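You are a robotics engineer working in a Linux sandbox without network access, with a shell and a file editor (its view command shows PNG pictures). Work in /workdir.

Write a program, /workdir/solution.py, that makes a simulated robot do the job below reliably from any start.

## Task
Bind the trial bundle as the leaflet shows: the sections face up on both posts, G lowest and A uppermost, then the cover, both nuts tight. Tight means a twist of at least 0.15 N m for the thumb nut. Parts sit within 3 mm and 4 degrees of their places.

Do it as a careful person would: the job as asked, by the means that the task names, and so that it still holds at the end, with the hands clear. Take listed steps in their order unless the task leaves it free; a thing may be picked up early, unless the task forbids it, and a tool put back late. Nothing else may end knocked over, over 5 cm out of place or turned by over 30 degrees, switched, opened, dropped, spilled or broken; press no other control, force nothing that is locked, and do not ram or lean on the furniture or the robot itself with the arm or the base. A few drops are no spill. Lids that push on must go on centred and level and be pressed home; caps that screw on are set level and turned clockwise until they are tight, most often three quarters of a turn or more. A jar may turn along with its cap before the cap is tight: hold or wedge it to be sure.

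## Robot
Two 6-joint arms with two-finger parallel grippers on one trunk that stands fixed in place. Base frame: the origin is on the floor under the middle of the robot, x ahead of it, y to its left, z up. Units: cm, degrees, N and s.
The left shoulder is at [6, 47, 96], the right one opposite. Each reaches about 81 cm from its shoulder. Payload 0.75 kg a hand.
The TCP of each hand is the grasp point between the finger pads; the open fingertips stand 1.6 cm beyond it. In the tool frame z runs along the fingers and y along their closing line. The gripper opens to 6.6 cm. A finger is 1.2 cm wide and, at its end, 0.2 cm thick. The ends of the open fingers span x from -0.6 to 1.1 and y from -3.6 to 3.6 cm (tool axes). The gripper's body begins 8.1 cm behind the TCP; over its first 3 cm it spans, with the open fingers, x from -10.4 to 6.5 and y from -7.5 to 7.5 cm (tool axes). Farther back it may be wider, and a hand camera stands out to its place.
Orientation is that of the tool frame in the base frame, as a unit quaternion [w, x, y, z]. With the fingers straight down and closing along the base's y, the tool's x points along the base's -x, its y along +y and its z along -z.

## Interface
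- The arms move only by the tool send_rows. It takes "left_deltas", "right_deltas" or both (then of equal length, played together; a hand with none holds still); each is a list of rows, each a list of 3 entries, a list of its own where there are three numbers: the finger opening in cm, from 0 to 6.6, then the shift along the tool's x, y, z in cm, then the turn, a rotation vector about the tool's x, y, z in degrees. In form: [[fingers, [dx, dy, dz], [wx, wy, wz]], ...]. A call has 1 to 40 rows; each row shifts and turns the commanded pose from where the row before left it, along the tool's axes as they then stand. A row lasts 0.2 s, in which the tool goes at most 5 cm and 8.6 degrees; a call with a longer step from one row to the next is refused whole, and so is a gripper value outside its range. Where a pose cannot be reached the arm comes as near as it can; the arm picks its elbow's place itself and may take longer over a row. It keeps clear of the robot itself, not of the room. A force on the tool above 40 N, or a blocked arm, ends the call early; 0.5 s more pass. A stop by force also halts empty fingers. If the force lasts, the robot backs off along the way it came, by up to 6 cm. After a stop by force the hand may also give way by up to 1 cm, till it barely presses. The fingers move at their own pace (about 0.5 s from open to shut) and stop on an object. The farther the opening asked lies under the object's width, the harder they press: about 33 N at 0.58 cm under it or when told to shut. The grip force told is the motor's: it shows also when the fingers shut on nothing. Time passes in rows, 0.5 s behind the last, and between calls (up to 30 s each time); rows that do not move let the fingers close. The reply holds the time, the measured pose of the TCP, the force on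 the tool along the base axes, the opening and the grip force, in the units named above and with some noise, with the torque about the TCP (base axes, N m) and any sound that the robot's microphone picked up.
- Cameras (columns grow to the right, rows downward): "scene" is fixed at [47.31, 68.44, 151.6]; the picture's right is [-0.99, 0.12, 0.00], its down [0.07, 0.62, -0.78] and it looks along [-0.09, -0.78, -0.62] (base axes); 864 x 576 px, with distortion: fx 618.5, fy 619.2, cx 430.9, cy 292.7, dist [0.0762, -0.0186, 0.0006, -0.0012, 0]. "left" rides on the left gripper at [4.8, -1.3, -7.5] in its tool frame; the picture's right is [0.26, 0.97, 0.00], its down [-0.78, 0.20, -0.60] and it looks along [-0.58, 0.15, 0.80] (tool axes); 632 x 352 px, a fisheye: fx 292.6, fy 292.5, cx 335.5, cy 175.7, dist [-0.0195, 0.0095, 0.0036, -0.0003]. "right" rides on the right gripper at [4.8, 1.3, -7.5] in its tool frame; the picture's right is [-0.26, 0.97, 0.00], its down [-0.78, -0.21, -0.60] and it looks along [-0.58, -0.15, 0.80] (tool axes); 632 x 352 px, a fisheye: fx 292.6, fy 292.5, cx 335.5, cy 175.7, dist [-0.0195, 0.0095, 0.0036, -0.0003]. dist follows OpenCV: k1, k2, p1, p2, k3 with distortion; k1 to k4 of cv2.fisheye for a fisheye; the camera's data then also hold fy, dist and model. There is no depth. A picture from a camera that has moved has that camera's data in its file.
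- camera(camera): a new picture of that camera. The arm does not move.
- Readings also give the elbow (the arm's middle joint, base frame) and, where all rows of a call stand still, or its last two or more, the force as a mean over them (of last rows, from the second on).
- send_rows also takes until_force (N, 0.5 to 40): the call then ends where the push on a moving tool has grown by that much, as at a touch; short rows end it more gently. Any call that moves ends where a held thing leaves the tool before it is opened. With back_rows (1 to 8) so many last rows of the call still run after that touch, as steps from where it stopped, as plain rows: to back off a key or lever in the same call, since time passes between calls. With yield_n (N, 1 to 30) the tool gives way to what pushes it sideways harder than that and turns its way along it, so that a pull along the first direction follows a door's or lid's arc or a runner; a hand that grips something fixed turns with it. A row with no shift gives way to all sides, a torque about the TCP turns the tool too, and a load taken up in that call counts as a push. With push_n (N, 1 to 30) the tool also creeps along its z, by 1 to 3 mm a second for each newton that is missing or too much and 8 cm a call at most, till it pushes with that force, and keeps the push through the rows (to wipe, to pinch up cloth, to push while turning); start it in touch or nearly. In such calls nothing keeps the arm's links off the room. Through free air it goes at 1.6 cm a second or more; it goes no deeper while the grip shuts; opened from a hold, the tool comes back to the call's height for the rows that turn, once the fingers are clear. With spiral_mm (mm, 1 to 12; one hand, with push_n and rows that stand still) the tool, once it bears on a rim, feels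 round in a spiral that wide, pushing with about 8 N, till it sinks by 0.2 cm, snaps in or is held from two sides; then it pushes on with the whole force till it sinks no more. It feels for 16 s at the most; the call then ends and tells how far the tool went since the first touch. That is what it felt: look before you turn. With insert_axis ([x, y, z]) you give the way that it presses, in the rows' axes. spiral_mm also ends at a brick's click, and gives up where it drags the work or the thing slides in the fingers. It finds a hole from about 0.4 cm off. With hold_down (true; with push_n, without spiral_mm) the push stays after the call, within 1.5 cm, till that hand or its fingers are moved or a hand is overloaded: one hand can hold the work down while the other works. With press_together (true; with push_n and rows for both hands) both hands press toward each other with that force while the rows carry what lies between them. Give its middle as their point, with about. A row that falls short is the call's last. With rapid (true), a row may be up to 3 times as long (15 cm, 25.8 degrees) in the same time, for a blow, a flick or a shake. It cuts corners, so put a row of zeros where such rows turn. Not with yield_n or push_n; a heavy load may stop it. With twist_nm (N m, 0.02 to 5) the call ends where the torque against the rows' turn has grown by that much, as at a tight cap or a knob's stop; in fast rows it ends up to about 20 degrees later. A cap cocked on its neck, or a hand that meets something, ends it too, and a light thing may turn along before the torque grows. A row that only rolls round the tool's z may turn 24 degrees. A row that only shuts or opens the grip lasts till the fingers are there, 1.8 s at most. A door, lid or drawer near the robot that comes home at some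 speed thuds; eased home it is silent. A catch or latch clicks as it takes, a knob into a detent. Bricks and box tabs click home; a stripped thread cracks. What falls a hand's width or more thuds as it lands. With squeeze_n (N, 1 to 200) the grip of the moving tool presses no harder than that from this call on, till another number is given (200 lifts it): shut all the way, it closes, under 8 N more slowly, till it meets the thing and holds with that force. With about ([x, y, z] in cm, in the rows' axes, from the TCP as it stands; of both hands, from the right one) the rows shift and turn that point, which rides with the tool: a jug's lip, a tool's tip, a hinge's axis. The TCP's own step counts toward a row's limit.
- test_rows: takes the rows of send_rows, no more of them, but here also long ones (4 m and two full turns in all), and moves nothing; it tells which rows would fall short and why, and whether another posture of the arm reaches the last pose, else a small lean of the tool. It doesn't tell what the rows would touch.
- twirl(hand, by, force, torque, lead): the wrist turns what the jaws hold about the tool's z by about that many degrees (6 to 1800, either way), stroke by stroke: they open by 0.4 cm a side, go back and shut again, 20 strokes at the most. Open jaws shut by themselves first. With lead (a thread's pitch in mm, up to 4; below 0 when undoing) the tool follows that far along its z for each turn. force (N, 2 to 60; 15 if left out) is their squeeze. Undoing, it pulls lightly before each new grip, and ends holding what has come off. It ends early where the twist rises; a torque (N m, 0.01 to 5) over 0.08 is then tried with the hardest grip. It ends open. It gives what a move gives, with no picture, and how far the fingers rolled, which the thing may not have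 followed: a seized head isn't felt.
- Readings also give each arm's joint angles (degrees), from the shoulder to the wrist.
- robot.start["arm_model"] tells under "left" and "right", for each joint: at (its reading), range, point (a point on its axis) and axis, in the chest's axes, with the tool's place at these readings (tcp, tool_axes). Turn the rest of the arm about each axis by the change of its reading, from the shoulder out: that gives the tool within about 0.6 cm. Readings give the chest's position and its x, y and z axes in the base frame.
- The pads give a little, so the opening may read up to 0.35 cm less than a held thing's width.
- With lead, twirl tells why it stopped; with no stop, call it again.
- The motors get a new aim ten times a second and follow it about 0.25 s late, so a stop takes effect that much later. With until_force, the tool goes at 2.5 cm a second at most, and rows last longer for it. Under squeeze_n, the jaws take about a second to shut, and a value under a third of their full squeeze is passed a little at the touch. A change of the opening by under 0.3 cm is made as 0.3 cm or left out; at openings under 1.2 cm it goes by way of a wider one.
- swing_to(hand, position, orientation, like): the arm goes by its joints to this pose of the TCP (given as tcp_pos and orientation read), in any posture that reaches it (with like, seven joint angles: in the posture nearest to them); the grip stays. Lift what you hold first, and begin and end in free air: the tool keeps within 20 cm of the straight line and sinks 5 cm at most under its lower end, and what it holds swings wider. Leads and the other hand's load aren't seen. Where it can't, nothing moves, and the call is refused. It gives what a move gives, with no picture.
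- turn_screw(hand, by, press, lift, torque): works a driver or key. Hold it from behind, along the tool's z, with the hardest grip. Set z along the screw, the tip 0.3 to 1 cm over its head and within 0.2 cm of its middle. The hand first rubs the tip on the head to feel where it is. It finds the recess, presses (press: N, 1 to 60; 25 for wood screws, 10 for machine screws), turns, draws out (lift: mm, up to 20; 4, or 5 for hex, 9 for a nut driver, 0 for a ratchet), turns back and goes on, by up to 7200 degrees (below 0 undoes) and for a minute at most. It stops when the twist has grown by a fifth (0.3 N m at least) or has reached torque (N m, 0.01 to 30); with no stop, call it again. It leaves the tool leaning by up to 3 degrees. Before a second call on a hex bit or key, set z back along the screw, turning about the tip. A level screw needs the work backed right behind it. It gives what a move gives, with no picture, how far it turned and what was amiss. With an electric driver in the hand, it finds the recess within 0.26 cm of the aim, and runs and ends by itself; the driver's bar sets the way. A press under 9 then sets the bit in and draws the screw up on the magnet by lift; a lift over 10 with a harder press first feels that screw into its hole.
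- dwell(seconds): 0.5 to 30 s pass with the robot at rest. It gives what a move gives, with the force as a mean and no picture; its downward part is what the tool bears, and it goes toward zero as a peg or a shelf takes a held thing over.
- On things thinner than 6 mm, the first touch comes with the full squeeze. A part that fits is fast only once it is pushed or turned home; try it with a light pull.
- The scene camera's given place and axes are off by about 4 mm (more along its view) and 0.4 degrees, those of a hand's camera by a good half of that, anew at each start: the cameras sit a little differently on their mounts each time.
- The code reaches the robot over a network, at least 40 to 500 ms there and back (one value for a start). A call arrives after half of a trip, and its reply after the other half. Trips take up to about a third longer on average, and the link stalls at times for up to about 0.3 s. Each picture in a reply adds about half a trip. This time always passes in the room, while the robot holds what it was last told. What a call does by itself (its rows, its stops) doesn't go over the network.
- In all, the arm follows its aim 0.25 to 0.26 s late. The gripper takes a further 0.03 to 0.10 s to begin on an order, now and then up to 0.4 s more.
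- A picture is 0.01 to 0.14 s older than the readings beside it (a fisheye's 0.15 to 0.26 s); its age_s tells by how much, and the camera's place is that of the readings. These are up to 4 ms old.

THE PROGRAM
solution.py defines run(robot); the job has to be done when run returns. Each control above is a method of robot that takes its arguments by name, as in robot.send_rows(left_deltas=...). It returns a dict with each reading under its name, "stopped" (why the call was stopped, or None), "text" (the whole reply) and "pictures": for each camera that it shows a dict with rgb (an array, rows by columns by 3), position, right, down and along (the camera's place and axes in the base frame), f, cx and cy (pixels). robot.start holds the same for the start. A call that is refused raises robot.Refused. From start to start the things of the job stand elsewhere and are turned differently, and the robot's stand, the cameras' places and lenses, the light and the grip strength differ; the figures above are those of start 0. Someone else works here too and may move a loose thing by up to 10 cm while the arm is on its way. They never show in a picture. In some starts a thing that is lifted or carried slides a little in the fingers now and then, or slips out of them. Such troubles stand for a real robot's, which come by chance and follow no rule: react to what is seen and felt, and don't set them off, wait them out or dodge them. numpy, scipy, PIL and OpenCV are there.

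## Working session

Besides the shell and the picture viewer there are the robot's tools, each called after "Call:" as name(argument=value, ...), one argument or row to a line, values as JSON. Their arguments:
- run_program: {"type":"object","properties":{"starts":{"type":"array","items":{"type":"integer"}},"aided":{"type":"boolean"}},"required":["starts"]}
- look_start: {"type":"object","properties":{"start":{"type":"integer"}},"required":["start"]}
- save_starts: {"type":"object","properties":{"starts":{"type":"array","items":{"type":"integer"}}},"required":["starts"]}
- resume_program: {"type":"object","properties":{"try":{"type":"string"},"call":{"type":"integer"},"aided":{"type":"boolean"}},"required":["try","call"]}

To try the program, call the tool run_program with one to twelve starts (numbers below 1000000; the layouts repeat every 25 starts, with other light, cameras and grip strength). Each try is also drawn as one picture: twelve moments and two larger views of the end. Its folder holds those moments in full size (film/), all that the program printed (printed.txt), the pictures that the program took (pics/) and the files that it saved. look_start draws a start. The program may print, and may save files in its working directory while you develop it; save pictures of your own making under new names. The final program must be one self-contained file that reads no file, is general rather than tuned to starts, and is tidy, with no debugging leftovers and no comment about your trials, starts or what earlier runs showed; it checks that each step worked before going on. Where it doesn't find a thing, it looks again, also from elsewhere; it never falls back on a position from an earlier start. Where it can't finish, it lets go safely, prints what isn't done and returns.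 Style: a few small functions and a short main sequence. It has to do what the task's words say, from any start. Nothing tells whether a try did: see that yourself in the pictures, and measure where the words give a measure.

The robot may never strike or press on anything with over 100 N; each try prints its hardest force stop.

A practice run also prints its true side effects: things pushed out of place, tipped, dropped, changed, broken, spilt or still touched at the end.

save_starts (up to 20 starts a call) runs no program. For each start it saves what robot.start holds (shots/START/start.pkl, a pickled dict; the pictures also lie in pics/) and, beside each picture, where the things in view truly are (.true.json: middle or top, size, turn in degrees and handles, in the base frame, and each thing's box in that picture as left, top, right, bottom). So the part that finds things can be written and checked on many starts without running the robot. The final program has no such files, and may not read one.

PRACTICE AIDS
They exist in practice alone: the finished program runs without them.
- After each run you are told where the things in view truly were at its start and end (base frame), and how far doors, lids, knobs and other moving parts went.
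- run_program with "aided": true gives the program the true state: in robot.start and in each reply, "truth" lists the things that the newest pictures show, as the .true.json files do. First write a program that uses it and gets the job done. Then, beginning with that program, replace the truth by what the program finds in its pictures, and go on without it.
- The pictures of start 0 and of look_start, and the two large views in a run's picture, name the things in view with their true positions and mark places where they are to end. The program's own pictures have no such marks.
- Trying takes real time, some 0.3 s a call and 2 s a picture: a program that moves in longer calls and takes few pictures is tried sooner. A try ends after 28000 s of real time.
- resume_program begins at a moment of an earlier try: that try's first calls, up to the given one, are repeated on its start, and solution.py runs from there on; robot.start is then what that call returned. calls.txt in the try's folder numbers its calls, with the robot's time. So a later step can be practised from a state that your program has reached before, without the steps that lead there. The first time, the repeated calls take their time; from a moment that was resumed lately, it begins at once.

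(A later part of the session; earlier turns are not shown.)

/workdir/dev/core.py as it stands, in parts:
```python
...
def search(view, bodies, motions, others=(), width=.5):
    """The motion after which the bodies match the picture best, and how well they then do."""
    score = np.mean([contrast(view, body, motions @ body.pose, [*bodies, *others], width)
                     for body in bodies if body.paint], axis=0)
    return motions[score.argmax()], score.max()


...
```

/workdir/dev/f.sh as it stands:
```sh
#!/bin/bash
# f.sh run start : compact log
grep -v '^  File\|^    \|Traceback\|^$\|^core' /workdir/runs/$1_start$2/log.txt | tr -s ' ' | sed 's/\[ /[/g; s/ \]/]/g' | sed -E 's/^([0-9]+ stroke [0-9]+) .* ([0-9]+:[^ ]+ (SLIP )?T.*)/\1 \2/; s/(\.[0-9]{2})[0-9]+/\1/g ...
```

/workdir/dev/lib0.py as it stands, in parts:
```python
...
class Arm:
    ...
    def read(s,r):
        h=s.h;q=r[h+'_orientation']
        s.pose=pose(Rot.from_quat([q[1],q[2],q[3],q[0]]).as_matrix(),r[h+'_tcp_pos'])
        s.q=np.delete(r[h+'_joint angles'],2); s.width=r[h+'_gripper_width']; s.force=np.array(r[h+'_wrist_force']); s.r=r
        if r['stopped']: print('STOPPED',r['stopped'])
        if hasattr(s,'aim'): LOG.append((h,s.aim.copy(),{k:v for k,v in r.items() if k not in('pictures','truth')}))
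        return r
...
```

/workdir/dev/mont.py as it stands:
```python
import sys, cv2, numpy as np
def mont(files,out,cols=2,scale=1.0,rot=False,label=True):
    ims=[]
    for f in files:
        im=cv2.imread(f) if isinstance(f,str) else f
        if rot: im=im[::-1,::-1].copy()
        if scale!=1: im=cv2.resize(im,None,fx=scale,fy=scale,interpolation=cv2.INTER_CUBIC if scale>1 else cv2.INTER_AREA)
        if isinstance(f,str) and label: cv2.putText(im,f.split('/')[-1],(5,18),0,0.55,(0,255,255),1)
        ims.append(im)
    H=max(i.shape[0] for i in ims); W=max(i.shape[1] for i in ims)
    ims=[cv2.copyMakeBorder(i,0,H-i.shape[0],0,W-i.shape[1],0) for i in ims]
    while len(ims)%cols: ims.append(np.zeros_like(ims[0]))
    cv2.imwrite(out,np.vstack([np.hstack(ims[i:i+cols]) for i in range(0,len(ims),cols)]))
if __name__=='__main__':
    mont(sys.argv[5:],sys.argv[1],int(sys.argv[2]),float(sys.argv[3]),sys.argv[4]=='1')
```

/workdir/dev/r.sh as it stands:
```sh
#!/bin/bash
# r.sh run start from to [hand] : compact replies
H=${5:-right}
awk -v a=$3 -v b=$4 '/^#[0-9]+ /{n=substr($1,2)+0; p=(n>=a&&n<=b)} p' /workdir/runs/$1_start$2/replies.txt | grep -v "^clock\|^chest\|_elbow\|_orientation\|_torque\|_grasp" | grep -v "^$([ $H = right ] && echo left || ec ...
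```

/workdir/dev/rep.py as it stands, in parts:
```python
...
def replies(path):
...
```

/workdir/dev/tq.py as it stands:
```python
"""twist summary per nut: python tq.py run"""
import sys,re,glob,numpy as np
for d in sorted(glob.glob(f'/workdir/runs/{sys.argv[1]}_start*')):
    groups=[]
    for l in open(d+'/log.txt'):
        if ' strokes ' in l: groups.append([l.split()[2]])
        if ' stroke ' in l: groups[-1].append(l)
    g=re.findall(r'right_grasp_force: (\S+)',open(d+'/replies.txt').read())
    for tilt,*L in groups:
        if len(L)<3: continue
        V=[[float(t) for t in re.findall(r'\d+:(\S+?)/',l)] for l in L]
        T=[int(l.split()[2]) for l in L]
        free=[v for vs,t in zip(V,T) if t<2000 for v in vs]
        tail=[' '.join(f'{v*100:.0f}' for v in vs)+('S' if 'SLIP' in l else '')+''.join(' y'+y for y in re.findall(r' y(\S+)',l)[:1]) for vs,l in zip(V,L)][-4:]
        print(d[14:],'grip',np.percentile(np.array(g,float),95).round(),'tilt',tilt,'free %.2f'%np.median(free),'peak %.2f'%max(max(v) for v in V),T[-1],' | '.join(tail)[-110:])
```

Call:
run_program(
  starts=[12,20,38,15,16,19,21,22,24,25,30,42],
  aided=true,
)

```text
start 12: the program ran to its end; ended at 1670 s after 671 calls; force stops 0; side effects: none; picture: runs/040_start12/film.png
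truly, at the start (base frame, cm): costs section middle [43.0, 12.0, 83.5], turned -180.0 degrees; exhibits section middle [35.1, -39.5, 83.5], turned 25.0 degrees; letters section middle [43.0, 23.0, 83.5], turned -180.0 degrees; reports section middle [39.7, -49.5, 83.5], turned 25.0 degrees; statements section middle [43.1, 6.5, 83.5], turned -180.0 degrees; orders section middle [37.4, -44.5, 83.5], turned 25.0 degrees; pleadings section middle [43.0, 17.5, 83.5], turned -180.0 degrees; front cover middle [42.0, -54.5, 83.1], turned 25.0 degrees; thumb nut middle [26.7, -26.8, 74.6], turned 46.0 degrees; thumb nut middle [18.3, -4.2, 74.6], turned -104.0 degrees; back board middle [38.5, -15.0, 82.7], turned -90.0 degrees; paper sorter middle [43.0, 14.8, 76.5], turned -90.0 degrees; leaflet middle [69.0, -15.8, 87.3], turned -85.0 degrees
truly, at the end (base frame, cm): costs section middle [37.7, -15.1, 80.5], turned -90.0 degrees; exhibits section middle [37.8, -15.1, 81.0], turned -90.0 degrees; letters section middle [37.7, -15.1, 81.6], turned -90.0 degrees; reports section middle [37.7, -15.1, 82.2], turned -90.0 degrees; statements section middle [37.7, -15.1, 82.8], turned -90.0 degrees; orders section middle [37.6, -15.1, 83.4], turned -90.0 degrees; pleadings section middle [37.7, -15.1, 83.8], turned -90.0 degrees; front cover middle [38.4, -15.1, 84.2], turned -90.0 degrees; thumb nut middle [44.6, -19.1, 84.9], turned 4.0 degrees; thumb nut middle [44.6, -11.1, 84.9], turned 33.0 degrees
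DONE

start 20: the program ran to its end; ended at 1483 s after 746 calls; force stops 0; side effects: none; picture: runs/040_start20/film.png
truly, at the start (base frame, cm): costs section middle [37.3, 13.5, 83.5], turned -176.0 degrees; exhibits section middle [42.6, -38.9, 83.5], turned 21.0 degrees; letters section middle [36.6, 24.4, 83.5], turned -176.0 degrees; reports section middle [46.5, -49.2, 83.5], turned 21.0 degrees; statements section middle [37.6, 8.0, 83.5], turned -176.0 degrees; orders section middle [44.6, -44.1, 83.5], turned 21.0 degrees; pleadings section middle [36.9, 19.0, 83.5], turned -176.0 degrees; front cover middle [48.4, -54.4, 83.1], turned 21.0 degrees; thumb nut middle [23.7, -11.1, 74.6], turned 84.0 degrees; thumb nut middle [37.7, -31.4, 74.6], turned -2.0 degrees; paper sorter middle [45.5, -46.7, 76.5], turned -69.0 degrees; paper sorter middle [37.1, 16.2, 76.5], turned -86.0 degrees
truly, at the end (base frame, cm): costs section middle [37.9, -15.0, 80.5], turned -90.0 degrees; exhibits section middle [37.8, -14.9, 81.0], turned -90.0 degrees; letters section middle [37.8, -15.0, 81.5], turned -90.0 degrees; reports section middle [38.0, -15.0, 82.2], turned -90.0 degrees; statements section middle [37.8, -15.0, 82.8], turned -90.0 degrees; orders section middle [37.8, -15.0, 83.4], turned -90.0 degrees; pleadings section middle [37.8, -15.0, 83.8], turned -90.0 degrees; front cover middle [38.6, -15.0, 84.2], turned -90.0 degrees; thumb nut middle [44.8, -19.0, 84.9], turned -162.0 degrees; thumb nut middle [44.8, -11.0, 84.9], turned -35.0 degrees
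  STOP 618 send_rows stopped in row 4 (right hand): the held thing left the tool; the comma
DONE

start 38: the program ran to its end; ended at 1504 s after 786 calls; force stops 0; side effects: none; picture: runs/040_start38/film.png
truly, at the start (base frame, cm): costs section middle [39.6, 18.1, 83.5], turned 154.0 degrees; exhibits section middle [52.2, -34.0, 83.5], turned 6.0 degrees; letters section middle [44.4, 28.0, 83.5], turned 154.0 degrees; reports section middle [53.3, -45.0, 83.5], turned 6.0 degrees; statements section middle [37.2, 13.2, 83.5], turned 154.0 degrees; orders section middle [52.8, -39.5, 83.5], turned 6.0 degrees; pleadings section middle [42.0, 23.1, 83.5], turned 154.0 degrees; front cover middle [53.9, -50.4, 83.1], turned 6.0 degrees; thumb nut middle [33.4, -7.8, 74.6], turned -97.0 degrees; thumb nut middle [36.0, -22.8, 74.6], turned -71.0 degrees; paper sorter middle [40.8, 20.6, 76.5], turned -116.0 degrees; paper sorter middle [53.0, -42.2, 76.5], turned -84.0 degrees
truly, at the end (base frame, cm): costs section middle [47.8, -10.0, 80.4], turned -90.0 degrees; exhibits section middle [47.8, -10.0, 80.9], turned -91.0 degrees; letters section middle [47.9, -9.9, 81.5], turned -91.0 degrees; reports section middle [47.9, -10.0, 82.2], turned -90.0 degrees; statements section middle [47.9, -10.0, 82.8], turned -90.0 degrees; orders section middle [47.9, -9.8, 83.4], turned -91.0 degrees; pleadings section middle [47.8, -9.9, 83.8], turned -90.0 degrees; front cover middle [48.5, -10.0, 84.2], turned -90.0 degrees; thumb nut middle [54.7, -14.0, 84.9], turned 168.0 degrees; thumb nut middle [54.8, -6.0, 84.9], turned 168.0 degrees
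DONE

start 15: the program ran to its end; ended at 724 s after 340 calls; force stops 0; side effects: none; picture: runs/040_start15/film.png
truly, at the start (base frame, cm): costs section middle [47.6, 12.5, 83.5], turned -152.0 degrees; exhibits section middle [44.9, -35.5, 83.5], turned -5.0 degrees; letters section middle [42.4, 22.2, 83.5], turned -152.0 degrees; reports section middle [44.0, -46.4, 83.5], turned -5.0 degrees; statements section middle [50.2, 7.6, 83.5], turned -152.0 degrees; orders section middle [44.4, -40.9, 83.5], turned -5.0 degrees; pleadings section middle [45.0, 17.3, 83.5], turned -152.0 degrees; front cover middle [43.5, -51.9, 83.1], turned -5.0 degrees; thumb nut middle [29.0, -18.4, 74.6], turned -76.0 degrees; thumb nut middle [33.4, -2.5, 74.6], turned -19.0 degrees; back board middle [43.5, -15.0, 82.7], turned -90.0 degrees; paper sorter middle [46.3, 14.9, 76.5], turned -62.0 degrees; leaflet middle [72.6, -14.3, 87.3], turned -94.0 degrees
truly, at the end (base frame, cm): costs section middle [39.7, -23.4, 81.1], turned -110.0 degrees; exhibits section middle [39.6, -23.3, 81.6], turned -111.0 degrees; letters section middle [39.5, -23.3, 82.2], turned -111.0 degrees; reports section middle [39.5, -23.3, 82.8], turned -111.0 degrees; statements section middle [39.3, -23.4, 83.5], turned -110.0 degrees; orders section middle [44.4, -40.9, 83.5], turned -5.0 degrees; pleadings section middle [45.0, 17.3, 83.5], turned -152.0 degrees; front cover middle [43.5, -51.9, 83.1], turned -5.0 degrees; thumb nut middle [29.0, -18.4, 74.6], turned -76.0 degrees; thumb nut middle [33.4, -2.5, 74.6], turned -19.0 degrees
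  STOP 295 send_rows stopped in row 5 (right hand): the held thing left the tool; the comma
  STOP 302 send_rows stopped in row 10 (right hand): the force on the tool changed by as mu
  STOP 310 send_rows stopped in row 11 (right hand): the force on the tool changed by as mu
FAIL 332 Unfinished("section C doesn't lie flat on the posts") leave_flat<lay<run

start 16: the program ran to its end; ended at 1485 s after 691 calls; force stops 0; side effects: none; picture: runs/040_start16/film.png
truly, at the start (base frame, cm): costs section middle [48.8, 8.5, 83.5], turned -165.0 degrees; exhibits section middle [52.8, -44.0, 83.5], turned -5.0 degrees; letters section middle [45.9, 19.1, 83.5], turned -165.0 degrees; reports section middle [51.8, -55.0, 83.5], turned -5.0 degrees; statements section middle [50.2, 3.2, 83.5], turned -165.0 degrees; orders section middle [52.3, -49.5, 83.5], turned -5.0 degrees; pleadings section middle [47.3, 13.8, 83.5], turned -165.0 degrees; front cover middle [51.3, -60.5, 83.1], turned -5.0 degrees; thumb nut middle [26.9, -19.9, 74.6], turned -21.0 degrees; thumb nut middle [29.8, -9.1, 74.6], turned -149.0 degrees; paper sorter middle [48.1, 11.2, 76.5], turned -75.0 degrees; back board middle [43.5, -20.0, 82.7], turned -90.0 degrees
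truly, at the end (base frame, cm): costs section middle [42.9, -19.9, 80.5], turned -90.0 degrees; exhibits section middle [42.9, -19.8, 81.0], turned -90.0 degrees; letters section middle [42.9, -19.8, 81.5], turned -90.0 degrees; reports section middle [42.8, -19.9, 82.2], turned -90.0 degrees; statements section middle [42.9, -19.9, 82.8], turned -90.0 degrees; orders section middle [42.9, -19.8, 83.4], turned -90.0 degrees; pleadings section middle [42.8, -19.8, 83.8], turned -91.0 degrees; front cover middle [43.6, -19.9, 84.2], turned -91.0 degrees; thumb nut middle [49.8, -15.9, 84.9], turned -132.0 degrees; thumb nut middle [49.7, -23.9, 84.9], turned -159.0 degrees
DONE

start 19: the program ran to its end; ended at 1706 s after 896 calls; force stops 0; side effects: none; picture: runs/040_start19/film.png
truly, at the start (base frame, cm): costs section middle [41.1, 7.3, 83.5], turned -176.0 degrees; exhibits section middle [42.4, -41.2, 83.5], turned 4.0 degrees; letters section middle [40.3, 18.3, 83.5], turned -176.0 degrees; reports section middle [43.1, -52.2, 83.5], turned 4.0 degrees; statements section middle [41.5, 1.8, 83.5], turned -176.0 degrees; orders section middle [42.8, -46.7, 83.5], turned 4.0 degrees; pleadings section middle [40.7, 12.8, 83.5], turned -176.0 degrees; front cover middle [43.5, -57.7, 83.1], turned 4.0 degrees; thumb nut middle [40.9, -5.0, 74.6], turned -129.0 degrees; thumb nut middle [61.0, -36.4, 74.6], turned 0.0 degrees; paper sorter middle [40.9, 10.1, 76.5], turned -86.0 degrees; back board middle [53.5, -20.0, 82.7], turned -90.0 degrees
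truly, at the end (base frame, cm): costs section middle [52.9, -19.8, 80.4], turned -90.0 degrees; exhibits section middle [52.8, -19.9, 80.9], turned -90.0 degrees; letters section middle [52.9, -19.9, 81.5], turned -90.0 degrees; reports section middle [53.0, -19.9, 82.2], turned -90.0 degrees; statements section middle [52.9, -20.0, 82.8], turned -90.0 degrees; orders section middle [53.0, -20.0, 83.4], turned -90.0 degrees; pleadings section middle [52.9, -19.9, 83.8], turned -90.0 degrees; front cover middle [53.6, -19.7, 84.2], turned -91.0 degrees; thumb nut middle [59.8, -23.9, 84.9], turned -153.0 degrees; thumb nut middle [59.8, -15.9, 84.9], turned 40.0 degrees
DONE

start 21: the program ran to its end; ended at 1493 s after 671 calls; force stops 0; side effects: none; picture: runs/040_start21/film.png
truly, at the start (base frame, cm): costs section middle [43.9, 8.8, 83.5], turned 173.0 degrees; exhibits section middle [51.8, -44.3, 83.5], turned -13.0 degrees; letters section middle [45.2, 19.7, 83.5], turned 173.0 degrees; reports section middle [49.4, -55.0, 83.5], turned -13.0 degrees; statements section middle [43.3, 3.3, 83.5], turned 173.0 degrees; orders section middle [50.6, -49.7, 83.5], turned -13.0 degrees; pleadings section middle [44.6, 14.2, 83.5], turned 173.0 degrees; front cover middle [48.2, -60.4, 83.1], turned -13.0 degrees; thumb nut middle [31.3, -14.4, 74.6], turned 172.0 degrees; thumb nut middle [51.7, -35.6, 74.6], turned -94.0 degrees; paper sorter middle [44.3, 11.5, 76.5], turned -97.0 degrees; back board middle [43.5, -20.0, 82.7], turned -90.0 degrees
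truly, at the end (base frame, cm): costs section middle [42.9, -19.9, 80.5], turned -90.0 degrees; exhibits section middle [42.9, -19.9, 81.0], turned -90.0 degrees; letters section middle [42.9, -19.9, 81.5], turned -90.0 degrees; reports section middle [42.9, -19.9, 82.2], turned -90.0 degrees; statements section middle [42.8, -20.0, 82.8], turned -90.0 degrees; orders section middle [42.8, -20.0, 83.4], turned -90.0 degrees; pleadings section middle [42.8, -20.0, 83.8], turned -90.0 degrees; front cover middle [43.5, -19.9, 84.2], turned -90.0 degrees; thumb nut middle [49.7, -24.0, 85.0], turned 157.0 degrees; thumb nut middle [49.8, -16.0, 84.9], turned 88.0 degrees
DONE

start 22: the program ran to its end; ended at 1359 s after 676 calls; force stops 0; side effects: none; picture: runs/040_start22/film.png
truly, at the start (base frame, cm): costs section middle [49.6, 8.7, 83.5], turned 171.0 degrees; exhibits section middle [43.1, -42.6, 83.5], turned 37.0 degrees; letters section middle [51.3, 19.5, 83.5], turned 171.0 degrees; reports section middle [49.8, -51.4, 83.5], turned 37.0 degrees; statements section middle [48.7, 3.2, 83.5], turned 171.0 degrees; orders section middle [46.5, -47.0, 83.5], turned 37.0 degrees; pleadings section middle [50.4, 14.1, 83.5], turned 171.0 degrees; front cover middle [53.1, -55.8, 83.1], turned 37.0 degrees; thumb nut middle [42.1, -4.4, 74.6], turned 55.0 degrees; thumb nut middle [31.4, -11.5, 74.6], turned 6.0 degrees; paper sorter middle [48.1, -49.2, 76.5], turned -53.0 degrees
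truly, at the end (base frame, cm): costs section middle [42.8, -19.9, 80.5], turned -90.0 degrees; exhibits section middle [42.8, -19.9, 81.0], turned -91.0 degrees; letters section middle [42.8, -19.9, 81.5], turned -90.0 degrees; reports section middle [42.8, -19.9, 82.2], turned -90.0 degrees; statements section middle [42.8, -19.9, 82.8], turned -90.0 degrees; orders section middle [42.8, -19.9, 83.4], turned -90.0 degrees; pleadings section middle [42.8, -19.9, 83.8], turned -91.0 degrees; front cover middle [43.5, -19.9, 84.2], turned -90.0 degrees; thumb nut middle [49.7, -16.0, 84.9], turned 46.0 degrees; thumb nut middle [49.7, -24.0, 84.9], turned -38.0 degrees
DONE

start 24: the program ran to its end; ended at 1545 s after 716 calls; force stops 0; side effects: none; picture: runs/040_start24/film.png
truly, at the start (base frame, cm): costs section middle [45.5, 5.8, 83.5], turned 169.0 degrees; exhibits section middle [50.3, -44.5, 83.5], turned -33.0 degrees; letters section middle [47.7, 16.6, 83.5], turned 169.0 degrees; reports section middle [44.3, -53.8, 83.5], turned -33.0 degrees; statements section middle [44.4, 0.4, 83.5], turned 169.0 degrees; orders section middle [47.3, -49.2, 83.5], turned -33.0 degrees; pleadings section middle [46.6, 11.2, 83.5], turned 169.0 degrees; front cover middle [41.3, -58.4, 83.1], turned -33.0 degrees; thumb nut middle [22.5, -33.6, 74.6], turned 172.0 degrees; thumb nut middle [23.6, -29.0, 74.6], turned -52.0 degrees; back board middle [43.5, -20.0, 82.7], turned -90.0 degrees; paper sorter middle [46.0, 8.5, 76.5], turned -101.0 degrees
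truly, at the end (base frame, cm): costs section middle [42.8, -19.9, 80.5], turned -90.0 degrees; exhibits section middle [42.8, -20.0, 81.0], turned -90.0 degrees; letters section middle [42.8, -20.0, 81.5], turned -90.0 degrees; reports section middle [42.8, -19.9, 82.2], turned -90.0 degrees; statements section middle [42.8, -19.9, 82.8], turned -90.0 degrees; orders section middle [42.7, -19.9, 83.4], turned -90.0 degrees; pleadings section middle [42.7, -19.9, 83.8], turned -90.0 degrees; front cover middle [43.5, -19.8, 84.2], turned -91.0 degrees; thumb nut middle [49.6, -24.0, 84.9], turned -30.0 degrees; thumb nut middle [49.7, -16.0, 84.9], turned -34.0 degrees
  STOP 301 send_rows stopped in row 3 (right hand): the held thing left the tool; the comma
  STOP 308 send_rows stopped in row 11 (right hand): the force on the tool changed by as mu
DONE

start 25: the program ran to its end; ended at 1798 s after 1010 calls; force stops 0; side effects: none; picture: runs/040_start25/film.png
truly, at the start (base frame, cm): costs section middle [42.5, 14.3, 83.5], turned -165.0 degrees; exhibits section middle [57.6, -33.9, 83.5], turned -24.0 degrees; letters section middle [39.7, 24.9, 83.5], turned -165.0 degrees; reports section middle [53.1, -43.9, 83.5], turned -24.0 degrees; statements section middle [43.9, 8.9, 83.5], turned -165.0 degrees; orders section middle [55.4, -38.9, 83.5], turned -24.0 degrees; pleadings section middle [41.1, 19.6, 83.5], turned -165.0 degrees; front cover middle [50.9, -49.0, 83.1], turned -24.0 degrees; thumb nut middle [58.0, -25.0, 74.6], turned -169.0 degrees; thumb nut middle [38.1, -22.7, 74.6], turned 101.0 degrees; paper sorter middle [41.8, 16.9, 76.5], turned -75.0 degrees; paper sorter middle [54.3, -41.4, 76.5],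 turned -114.0 degrees
truly, at the end (base frame, cm): costs section middle [52.8, -10.0, 80.5], turned -90.0 degrees; exhibits section middle [52.7, -10.1, 80.9], turned -90.0 degrees; letters section middle [52.7, -10.1, 81.5], turned -90.0 degrees; reports section middle [52.7, -10.1, 82.2], turned -90.0 degrees; statements section middle [52.8, -10.0, 82.8], turned -90.0 degrees; orders section middle [52.8, -10.0, 83.4], turned -90.0 degrees; pleadings section middle [52.7, -10.0, 83.8], turned -90.0 degrees; front cover middle [53.5, -10.0, 84.2], turned -90.0 degrees; thumb nut middle [59.6, -6.1, 84.9], turned 77.0 degrees; thumb nut middle [59.6, -14.1, 84.9], turned 72.0 degrees
DONE

start 30: the program ran to its end; ended at 1670 s after 743 calls; force stops 0; side effects: none; picture: runs/040_start30/film.png
truly, at the start (base frame, cm): costs section middle [43.3, 4.8, 83.5], turned -157.0 degrees; exhibits section middle [35.0, -49.9, 83.5], turned 34.0 degrees; letters section middle [39.0, 14.9, 83.5], turned -157.0 degrees; reports section middle [41.1, -59.1, 83.5], turned 34.0 degrees; statements section middle [45.4, -0.3, 83.5], turned -157.0 degrees; orders section middle [38.1, -54.5, 83.5], turned 34.0 degrees; pleadings section middle [41.1, 9.8, 83.5], turned -157.0 degrees; front cover middle [44.2, -63.6, 83.1], turned 34.0 degrees; thumb nut middle [32.2, -13.2, 74.6], turned 69.0 degrees; thumb nut middle [37.5, -38.7, 74.6], turned 156.0 degrees; back board middle [48.5, -25.0, 82.7], turned -90.0 degrees; paper sorter middle [42.2, 7.3, 76.5], turned -67.0 degrees
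truly, at the end (base frame, cm): costs section middle [47.8, -25.1, 80.5], turned -90.0 degrees; exhibits section middle [47.8, -25.0, 81.0], turned -90.0 degrees; letters section middle [47.8, -25.0, 81.5], turned -90.0 degrees; reports section middle [47.8, -25.0, 82.2], turned -90.0 degrees; statements section middle [47.9, -24.9, 82.8], turned -91.0 degrees; orders section middle [47.9, -24.9, 83.4], turned -91.0 degrees; pleadings section middle [47.8, -25.1, 83.8], turned -90.0 degrees; front cover middle [48.5, -25.0, 84.2], turned -90.0 degrees; thumb nut middle [54.7, -29.1, 84.9], turned -134.0 degrees; thumb nut middle [54.7, -21.1, 84.9], turned -22.0 degrees
  STOP 89 send_rows stopped in row 5 (right hand): the held thing left the tool; the comma
DONE

start 42: the program ran to its end; ended at 1381 s after 685 calls; force stops 0; side effects: none; picture: runs/040_start42/film.png
truly, at the start (base frame, cm): costs section middle [39.0, 6.1, 83.5], turned 158.0 degrees; exhibits section middle [49.0, -42.0, 83.5], turned -30.0 degrees; letters section middle [43.3, 16.2, 83.5], turned 158.0 degrees; reports section middle [43.5, -51.5, 83.5], turned -30.0 degrees; statements section middle [36.9, 1.0, 83.5], turned 158.0 degrees; orders section middle [46.2, -46.8, 83.5], turned -30.0 degrees; pleadings section middle [41.1, 11.2, 83.5], turned 158.0 degrees; front cover middle [40.8, -56.3, 83.1], turned -30.0 degrees; thumb nut middle [28.3, -17.5, 74.6], turned 178.0 degrees; thumb nut middle [31.8, -23.1, 74.6], turned -36.0 degrees; back board middle [43.5, -20.0, 82.7], turned -90.0 degrees; paper sorter middle [40.1, 8.6, 76.5], turned -112.0 degrees
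truly, at the end (base frame, cm): costs section middle [42.7, -20.0, 80.5], turned -90.0 degrees; exhibits section middle [42.7, -20.0, 81.0], turned -90.0 degrees; letters section middle [42.9, -20.0, 81.5], turned -90.0 degrees; reports section middle [42.7, -20.0, 82.2], turned -90.0 degrees; statements section middle [42.7, -20.0, 82.8], turned -90.0 degrees; orders section middle [42.7, -20.0, 83.4], turned -90.0 degrees; pleadings section middle [42.8, -20.0, 83.8], turned -90.0 degrees; front cover middle [43.5, -20.1, 84.2], turned -89.0 degrees; thumb nut middle [49.7, -24.1, 84.9], turned 126.0 degrees; thumb nut middle [49.7, -16.1, 84.9], turned -106.0 degrees
DONE
```

```bash
cd /workdir; dev/f.sh 040 15 260 | sed -n '/== D/,$p' | cut -c1-260; dev/r.sh 040 15 286 304 right 230 | sed 's/right joints allow.*z of//' | grep -v "dwell\|camera"
```

```text
== D at call 254 cpu 39
259 hover section C right [69 72 190 193] [0.42 -0.25 -0.4 -0.38 1.07 -0.07]
286 holes [-0.09 0.01 0.01 -0.1 0.01 0.03] true [-0.21 -0.1 0.29] yaw 0 tilt 3
289 holes [0.07 -0.04 -0.88 0.11 -0.04 -0.85] true [-0.04 -0.1 -0.57] yaw 0 tilt 6
292 holes [0.13 -0.01 -1.84 0.15 -0.01 -1.81] true [-0.05 -0.1 -1.59] yaw 0 tilt 7
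 STOP 295 send_rows stopped in row 5 (right hand): the held thing left the tool; the commanded pose is now the measured one [('costs sec', [41.8, -20.9, 81.2], 3), ('exhibits ', [41.8, -20.8, 81.7], 3), ('letters s', [41.8, -20.8, 82.3], 3), ('reports s', [41.
298 lies [24 275] [0.01 0.01 0.64 -0.54 1.78 -1.05] true [-0.15 -0.62 -3.21] yaw -6 tilt 3
 STOP 302 send_rows stopped in row 10 (right hand): the force on the tool changed by as much as was asked; the commanded pose now lies on the row's line, as far along as the tool got [('costs sec', [41.9, -20.9, 81.2], 4), ('exhibits ', [41.9, -20.8, 81.7], 4)
308 lies [12 279] [0.01 0. 0.5 0.02 1.36 -0.04] true [-0.11 -1. -3.31] yaw -10 tilt 3
 STOP 310 send_rows stopped in row 11 (right hand): the force on the tool changed by as much as was asked; the commanded pose now lies on the row's line, as far along as the tool got [('costs sec', [41.3, -21.5, 81.3], 4), ('exhibits ', [41.3, -21.4, 81.8], 4)
316 lies [4 276] [-0. 0. 0.17 0.06 0.35 -0.35] true [-0.22 -1.47 -3.43] yaw -14 tilt 4
324 lies [6 276] [-0. -0. 0.05 -0.03 -0.01 -0.02] true [-0.24 -1.82 -3.67] yaw -17 tilt 6
332 lies [11 276] [0. 0. -0.1 0.3 0.22 0.23] true [-0.45 -2.06 -3.67] yaw -20 tilt 6

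#287 follow<thread  {deltas: 17} p: [38.27 -19.78 85.59] F: [2.7 2.4 -9.1] w: 0.65 J: [27.3 34.0 0.0 142.4 151.6 80.9 -83.0] : [250.0 -90.0] 
#290 follow<thread  {deltas: 5} p: [38.31 -19.74 84.69] F: [-1.8 -1.2 3.4] w: 0.65 J: [27.3 36.2 0.0 141.6 151.6 82.1 -83.5] : [260.0 -90.0] 
#293 grip<leave_flat  {deltas: 2 squeeze_n: 200} p: [38.35 -19.75 85.31] F: [-12.5 -9.1 11.4] w: 2.35 J: [27.1 35.7 0.0 141.6 151.3 83.0 -84.7] : [250.0 -90.0] 
#294 follow<glide  {deltas: 15} p: [37.22 -20.08 86.04] F: [-1.0 1.0 -4.4] w: 2.98 J: [32.1 10.4 0.0 139.0 133.1 25.1 -61.2] : [230.0 -110.0] 
#295 follow<glide  {deltas: 5} p: [34.85 -24.72 89.33] F: [1.6 -0.8 0.0] w: 2.67 J: [26.2 -2.9 0.0 146.7 115.1 23.6 -47.0] : [220.0 -130.0] stopped in row 5 (right hand): the held thin
#296 follow<glide  {deltas: 1} p: [35.05 -24.66 89.52] F: [-4.9 -1.4 1.0] w: 2.67 J: [25.8 -2.9 0.0 145.8 111.2 23.6 -43.4] : [220.0 -130.0] 
#299 resume<travel<press_down swing_to {hand: right position: [35.250827225915785 -24.66893485441835 90.40916005385445] orientation: [0.13929894496659104 0.2624664656540335 0.8626355704719816 0.4093495216740256]} p: [35.09 -24.69 
#300 follow<travel  {deltas: 19} p: [49.11 -15.07 90.65] F: [-7.7 -5.5 -1.3] w: 2.67 J: [33.8 31.4 0.0 75.1 8.4 61.9 -27.2] : [200.0 -140.0] 
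#301 grip<press_down  {deltas: 2 squeeze_n: 200} p: [49.07 -15.27 90.37] F: [5.9 4.2 0.7] w: 0.0 J: [33.7 31.5 0.0 75.3 8.0 61.9 -27.3] : [200.0 -140.0] 
#302 follow<press_down  {deltas: 10 until_force: 10} p: [49.29 -15.18 85.73] F: [-0.4 0.0 4.8] w: 0.0 J: [33.7 34.9 0.0 78.8 8.7 54.5 -28.5] : [200.0 -140.0] stopped in row 10 (right h
#303 rub_down<press_down  {deltas: 2 push_n: 15 spiral_mm: 4 insert_axis: [0.24012522953249843 -0.02834657632973911 0.9703279578329934]} p: [49.48 -15.39 85.66] F: [-8.1 -8.6 10.5] mean force: [1.3 1.17 10.18] w: 0.0 J: [33.5 34.2
#304 follow<glide  {deltas: 3} p: [48.79 -14.52 89.83] F: [0.9 0.1 -3.9] w: 0.0 J: [34.5 32.4 0.0 74.8 8.3 61.6 -26.7] : [200.0 -140.0] 
```

```bash
cd /workdir && ls runs/040_start15/fit2[89]* runs/040_start15/fit3*; python3 dev/tq.py 040 | cut -c1-170
```

```text
runs/040_start15/fit286_see_held.jpg
runs/040_start15/fit289_see_held.jpg
runs/040_start15/fit292_see_held.jpg
runs/040_start15/fit298_lies_flat.jpg
runs/040_start15/fit308_lies_flat.jpg
runs/040_start15/fit316_lies_flat.jpg
runs/040_start15/fit324_lies_flat.jpg
runs/040_start15/fit332_lies_flat.jpg
040_start12 grip 33.0 tilt 0 free 0.06 peak 0.34 2245 2 y22 | 10 y88 | 4 4 9 4 11 5 9 9 6 y153 | 11 14 11 14 13 14 15 25 22 17 16 34 y0
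040_start12 grip 33.0 tilt 0 free 0.13 peak 0.30 2230 13 y68 | 6 y135 | 16 16 15 13 14 16 23 16 12 y-157 | 2 4 7 7 6 8 13 13 18 23 30 y33
040_start16 grip 22.0 tilt 0 free 0.07 peak 0.31 2275 3 y-123 | 6 y-58 | 7 6 7 8 3 7 1 8 9 y12 | 7 2 14 16 18 15 2 12 22 21 24 24 29 31S y-159
040_start16 grip 22.0 tilt 0 free 0.05 peak 0.32 2290 3 y-73 | 5 y-8 | 6 9 3 5 4 7 3 5 6 y63 | 2 2 4 4 5 5 8 11 0 13 17 17 22 24 32 y-131
040_start19 grip 33.0 tilt -16 free 0.07 peak 0.43 2320 10 y-96 | -6 -0 -4 2 -1 1 y104 | -0 -2 -2 3 5 5 4 2 4 10 6 y-33 | 16 14 16 14 26 19 27 26 31 43 y-156
040_start19 grip 33.0 tilt -28 free 0.06 peak 0.42 2535 -5 -9 -7 -11 -5 -2 -6 20 y-168 | -1 -1 -7 -4 3 13 8 27 y84 | 6 4 6 11 31 35S y40 | 16 26 42S y40
040_start20 grip 29.0 tilt 0 free 0.04 peak 0.37 2275 4 y-118 | 6 y-53 | 5 0 0 6 4 3 8 7 5 y18 | 6 10 8 11 19 18 16 -2 15 24 26 27 28 37 y-163
040_start20 grip 29.0 tilt 0 free 0.01 peak 0.36 2335 5 y87 | 3 y157 | 4 4 1 2 3 4 2 4 4 y-136 | 1 3 5 4 3 4 4 7 2 3 7 9 15 19 19 28 28 36 y-35
040_start21 grip 33.0 tilt 0 free 0.04 peak 0.32 2215 0 y153 | 4 y-132 | 4 1 4 3 3 3 6 4 8 y-78 | 5 12 10 10 10 19 16 28 23 32 y158
040_start21 grip 33.0 tilt 0 free 0.03 peak 0.34 2290 3 y147 | 4 y-148 | 2 -0 1 5 4 7 2 6 5 y-78 | 3 7 2 5 3 9 6 13 17 24 10 20 24 29 34 y88
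040_start22 grip 33.0 tilt 0 free 0.04 peak 0.36 2275 4 y6 | 3 y71 | 10 4 2 0 5 3 6 9 5 y139 | 3 5 7 15 13 17 22 22 21 30 28 4 28 36 y-39
040_start22 grip 33.0 tilt 0 free 0.10 peak 0.31 2335 4 y177 | 7 y-113 | 1 1 1 5 7 7 6 2 1 y-46 | 6 5 4 4 2 9 6 5 8 9 8 14 14 17 23 27 30 31 y47
040_start24 grip 25.0 tilt 0 free 0.04 peak 0.34 2275 2 y20 | 6 y91 | 12 1 7 1 6 3 5 8 9 y153 | 5 6 9 9 13 12 13 18 22 24 26 29 27 34 y-40
040_start24 grip 25.0 tilt 0 free 0.02 peak 0.29 2480 1 3 1 3 1 0 y-79 | 6 -2 2 3 6 4 1 5 3 2 12 6 12 14 23 25 20 8 19 23 y19 | -3 27 29 27 21S y-23 | 3 23 25S y-34
040_start25 grip 22.0 tilt -36 free -0.02 peak 0.22 2450 -8 2 -6 -0 -1 -7 -2 18 y-138 | 6 8 -4 1 3 11 13 22 y134 | 6 22 14 11 6 7S y83 | 9 10 21 9S y71
040_start25 grip 22.0 tilt -44 free -0.08 peak 0.23 2370 -6 -3 -12 -3 0 y158 | 16 -7 -3 6 20 y115 | 1 7 15 22 23S y84 | 11 17 0S y77
040_start30 grip 31.0 tilt 0 free 0.05 peak 0.34 2275 5 y-83 | 5 y-14 | 7 7 3 2 5 3 3 6 8 y51 | 3 8 10 14 17 14 18 3 19 25 22 26 29 34 y-134
040_start30 grip 31.0 tilt 0 free 0.06 peak 0.36 2305 6 y73 | 4 y140 | 10 1 8 2 5 0 1 3 8 y-155 | 2 2 4 8 5 6 7 10 7 12 17 16 24 27 29 36 y-22
040_start38 grip 33.0 tilt -24 free -0.01 peak 0.43 2355 2 y174 | -6 -6 -7 -3 -7 -7 -5 0 0 -1 y27 | 13 10 3 1 8 1 6 13 20 23 y-105 | 22 18 24 33 31 38 43 y169
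040_start38 grip 33.0 tilt -36 free -0.07 peak 0.27 2320 2 -4 -10 5 -4 3 3 8 y8 | -17 -12 -5 -3 6 9 9 6 y-101 | -1 3 12 9 13 27 22S y169 | 19S y168
040_start42 grip 33.0 tilt 0 free 0.04 peak 0.38 2245 3 y162 | -0 y-129 | 5 8 7 4 -3 7 3 3 9 y-64 | 11 8 9 13 13 15 21 18 23 27 24 38 y126
040_start42 grip 33.0 tilt 0 free 0.05 peak 0.34 2305 5 y-28 | -0 y37 | 4 4 -0 5 2 3 4 8 5 y107 | 3 6 7 6 8 4 8 8 11 14 16 19 25 19 2 34 y-105
```

```bash
cd /workdir && python3 dev/mont.py view/a.png 1 1 0 runs/040_start15/fit292_see_held.jpg runs/040_start15/fit298_lies_flat.jpg; cat > dev/wo.py <<'EOF'
"""way-out statistics: width and force after opening / ramp / retreat"""
import sys,re,glob,numpy as np
rows=[]
for d in sorted(sum((glob.glob(f'/workdir/runs/{r}_start*') for r in sys.argv[1:]),[])):
    B=re.split(r'\n(?=#\d+ )',open(d+'/replies.txt').read()); k=0
    for i,b in enumerate(B):
        if 'send<grip<leave_flat' in b.split('\n')[0]:
            t=[.4,.6,.6,.6,.7,.4,.5,.2][k]
            g=lambda b,key:np.array(re.search(r'right_'+key+r': \[?([^\]\n]*)',b)[1].split(','),float)
            rows.append((d[14:],k,int(b[1:].split()[0]),[round(g(x,'gripper_width')[0]-t-2,2) for x in B[i:i+3]],[round(np.linalg.norm(g(x,'wrist_force'))) for x in B[i:i+3]],g(B[i+1],'joint angles')[[4,5]],'left the tool' in B[i+2]+B[i+1])); k+=1
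print(len(rows))
for r in rows:
    if r[3][1]>.1 or r[6] or r[4][1]>10: print(*r)
for k in range(8): print(k,np.percentile([r[3][0] for r in rows if r[1]==k],[0,25,50]),np.percentile([r[4][0] for r in rows if r[1]==k],[50,90,100]))
EOF
python3 dev/wo.py 038 040
```

```text
181
038_start13 2 187 [np.float64(0.0), np.float64(0.0), np.float64(0.0)] [6, 11, 4] [-51.8  71.7] False
040_start15 4 293 [np.float64(-0.35), np.float64(0.28), np.float64(-0.03)] [19, 5, 2] [133.1  25.1] True
040_start24 4 299 [np.float64(-0.22), np.float64(0.11), np.float64(-0.03)] [4, 6, 2] [115.5  32.4] True
0 [-0.03 -0.02 -0.01] [3. 5. 7.]
1 [-0.03 -0.01  0.  ] [3.  4.8 6. ]
2 [-0.01  0.    0.01] [3.  5.8 6. ]
3 [-0.03  0.04  0.05] [3. 4. 8.]
4 [-0.69  -0.105  0.05 ] [ 4.  11.8 21. ]
5 [-0.1   -0.045  0.02 ] [3.  5.9 8. ]
6 [-0.23 -0.05  0.  ] [ 4.  9. 11.]
7 [-0.13 -0.04 -0.04] [3. 4. 6.]
```

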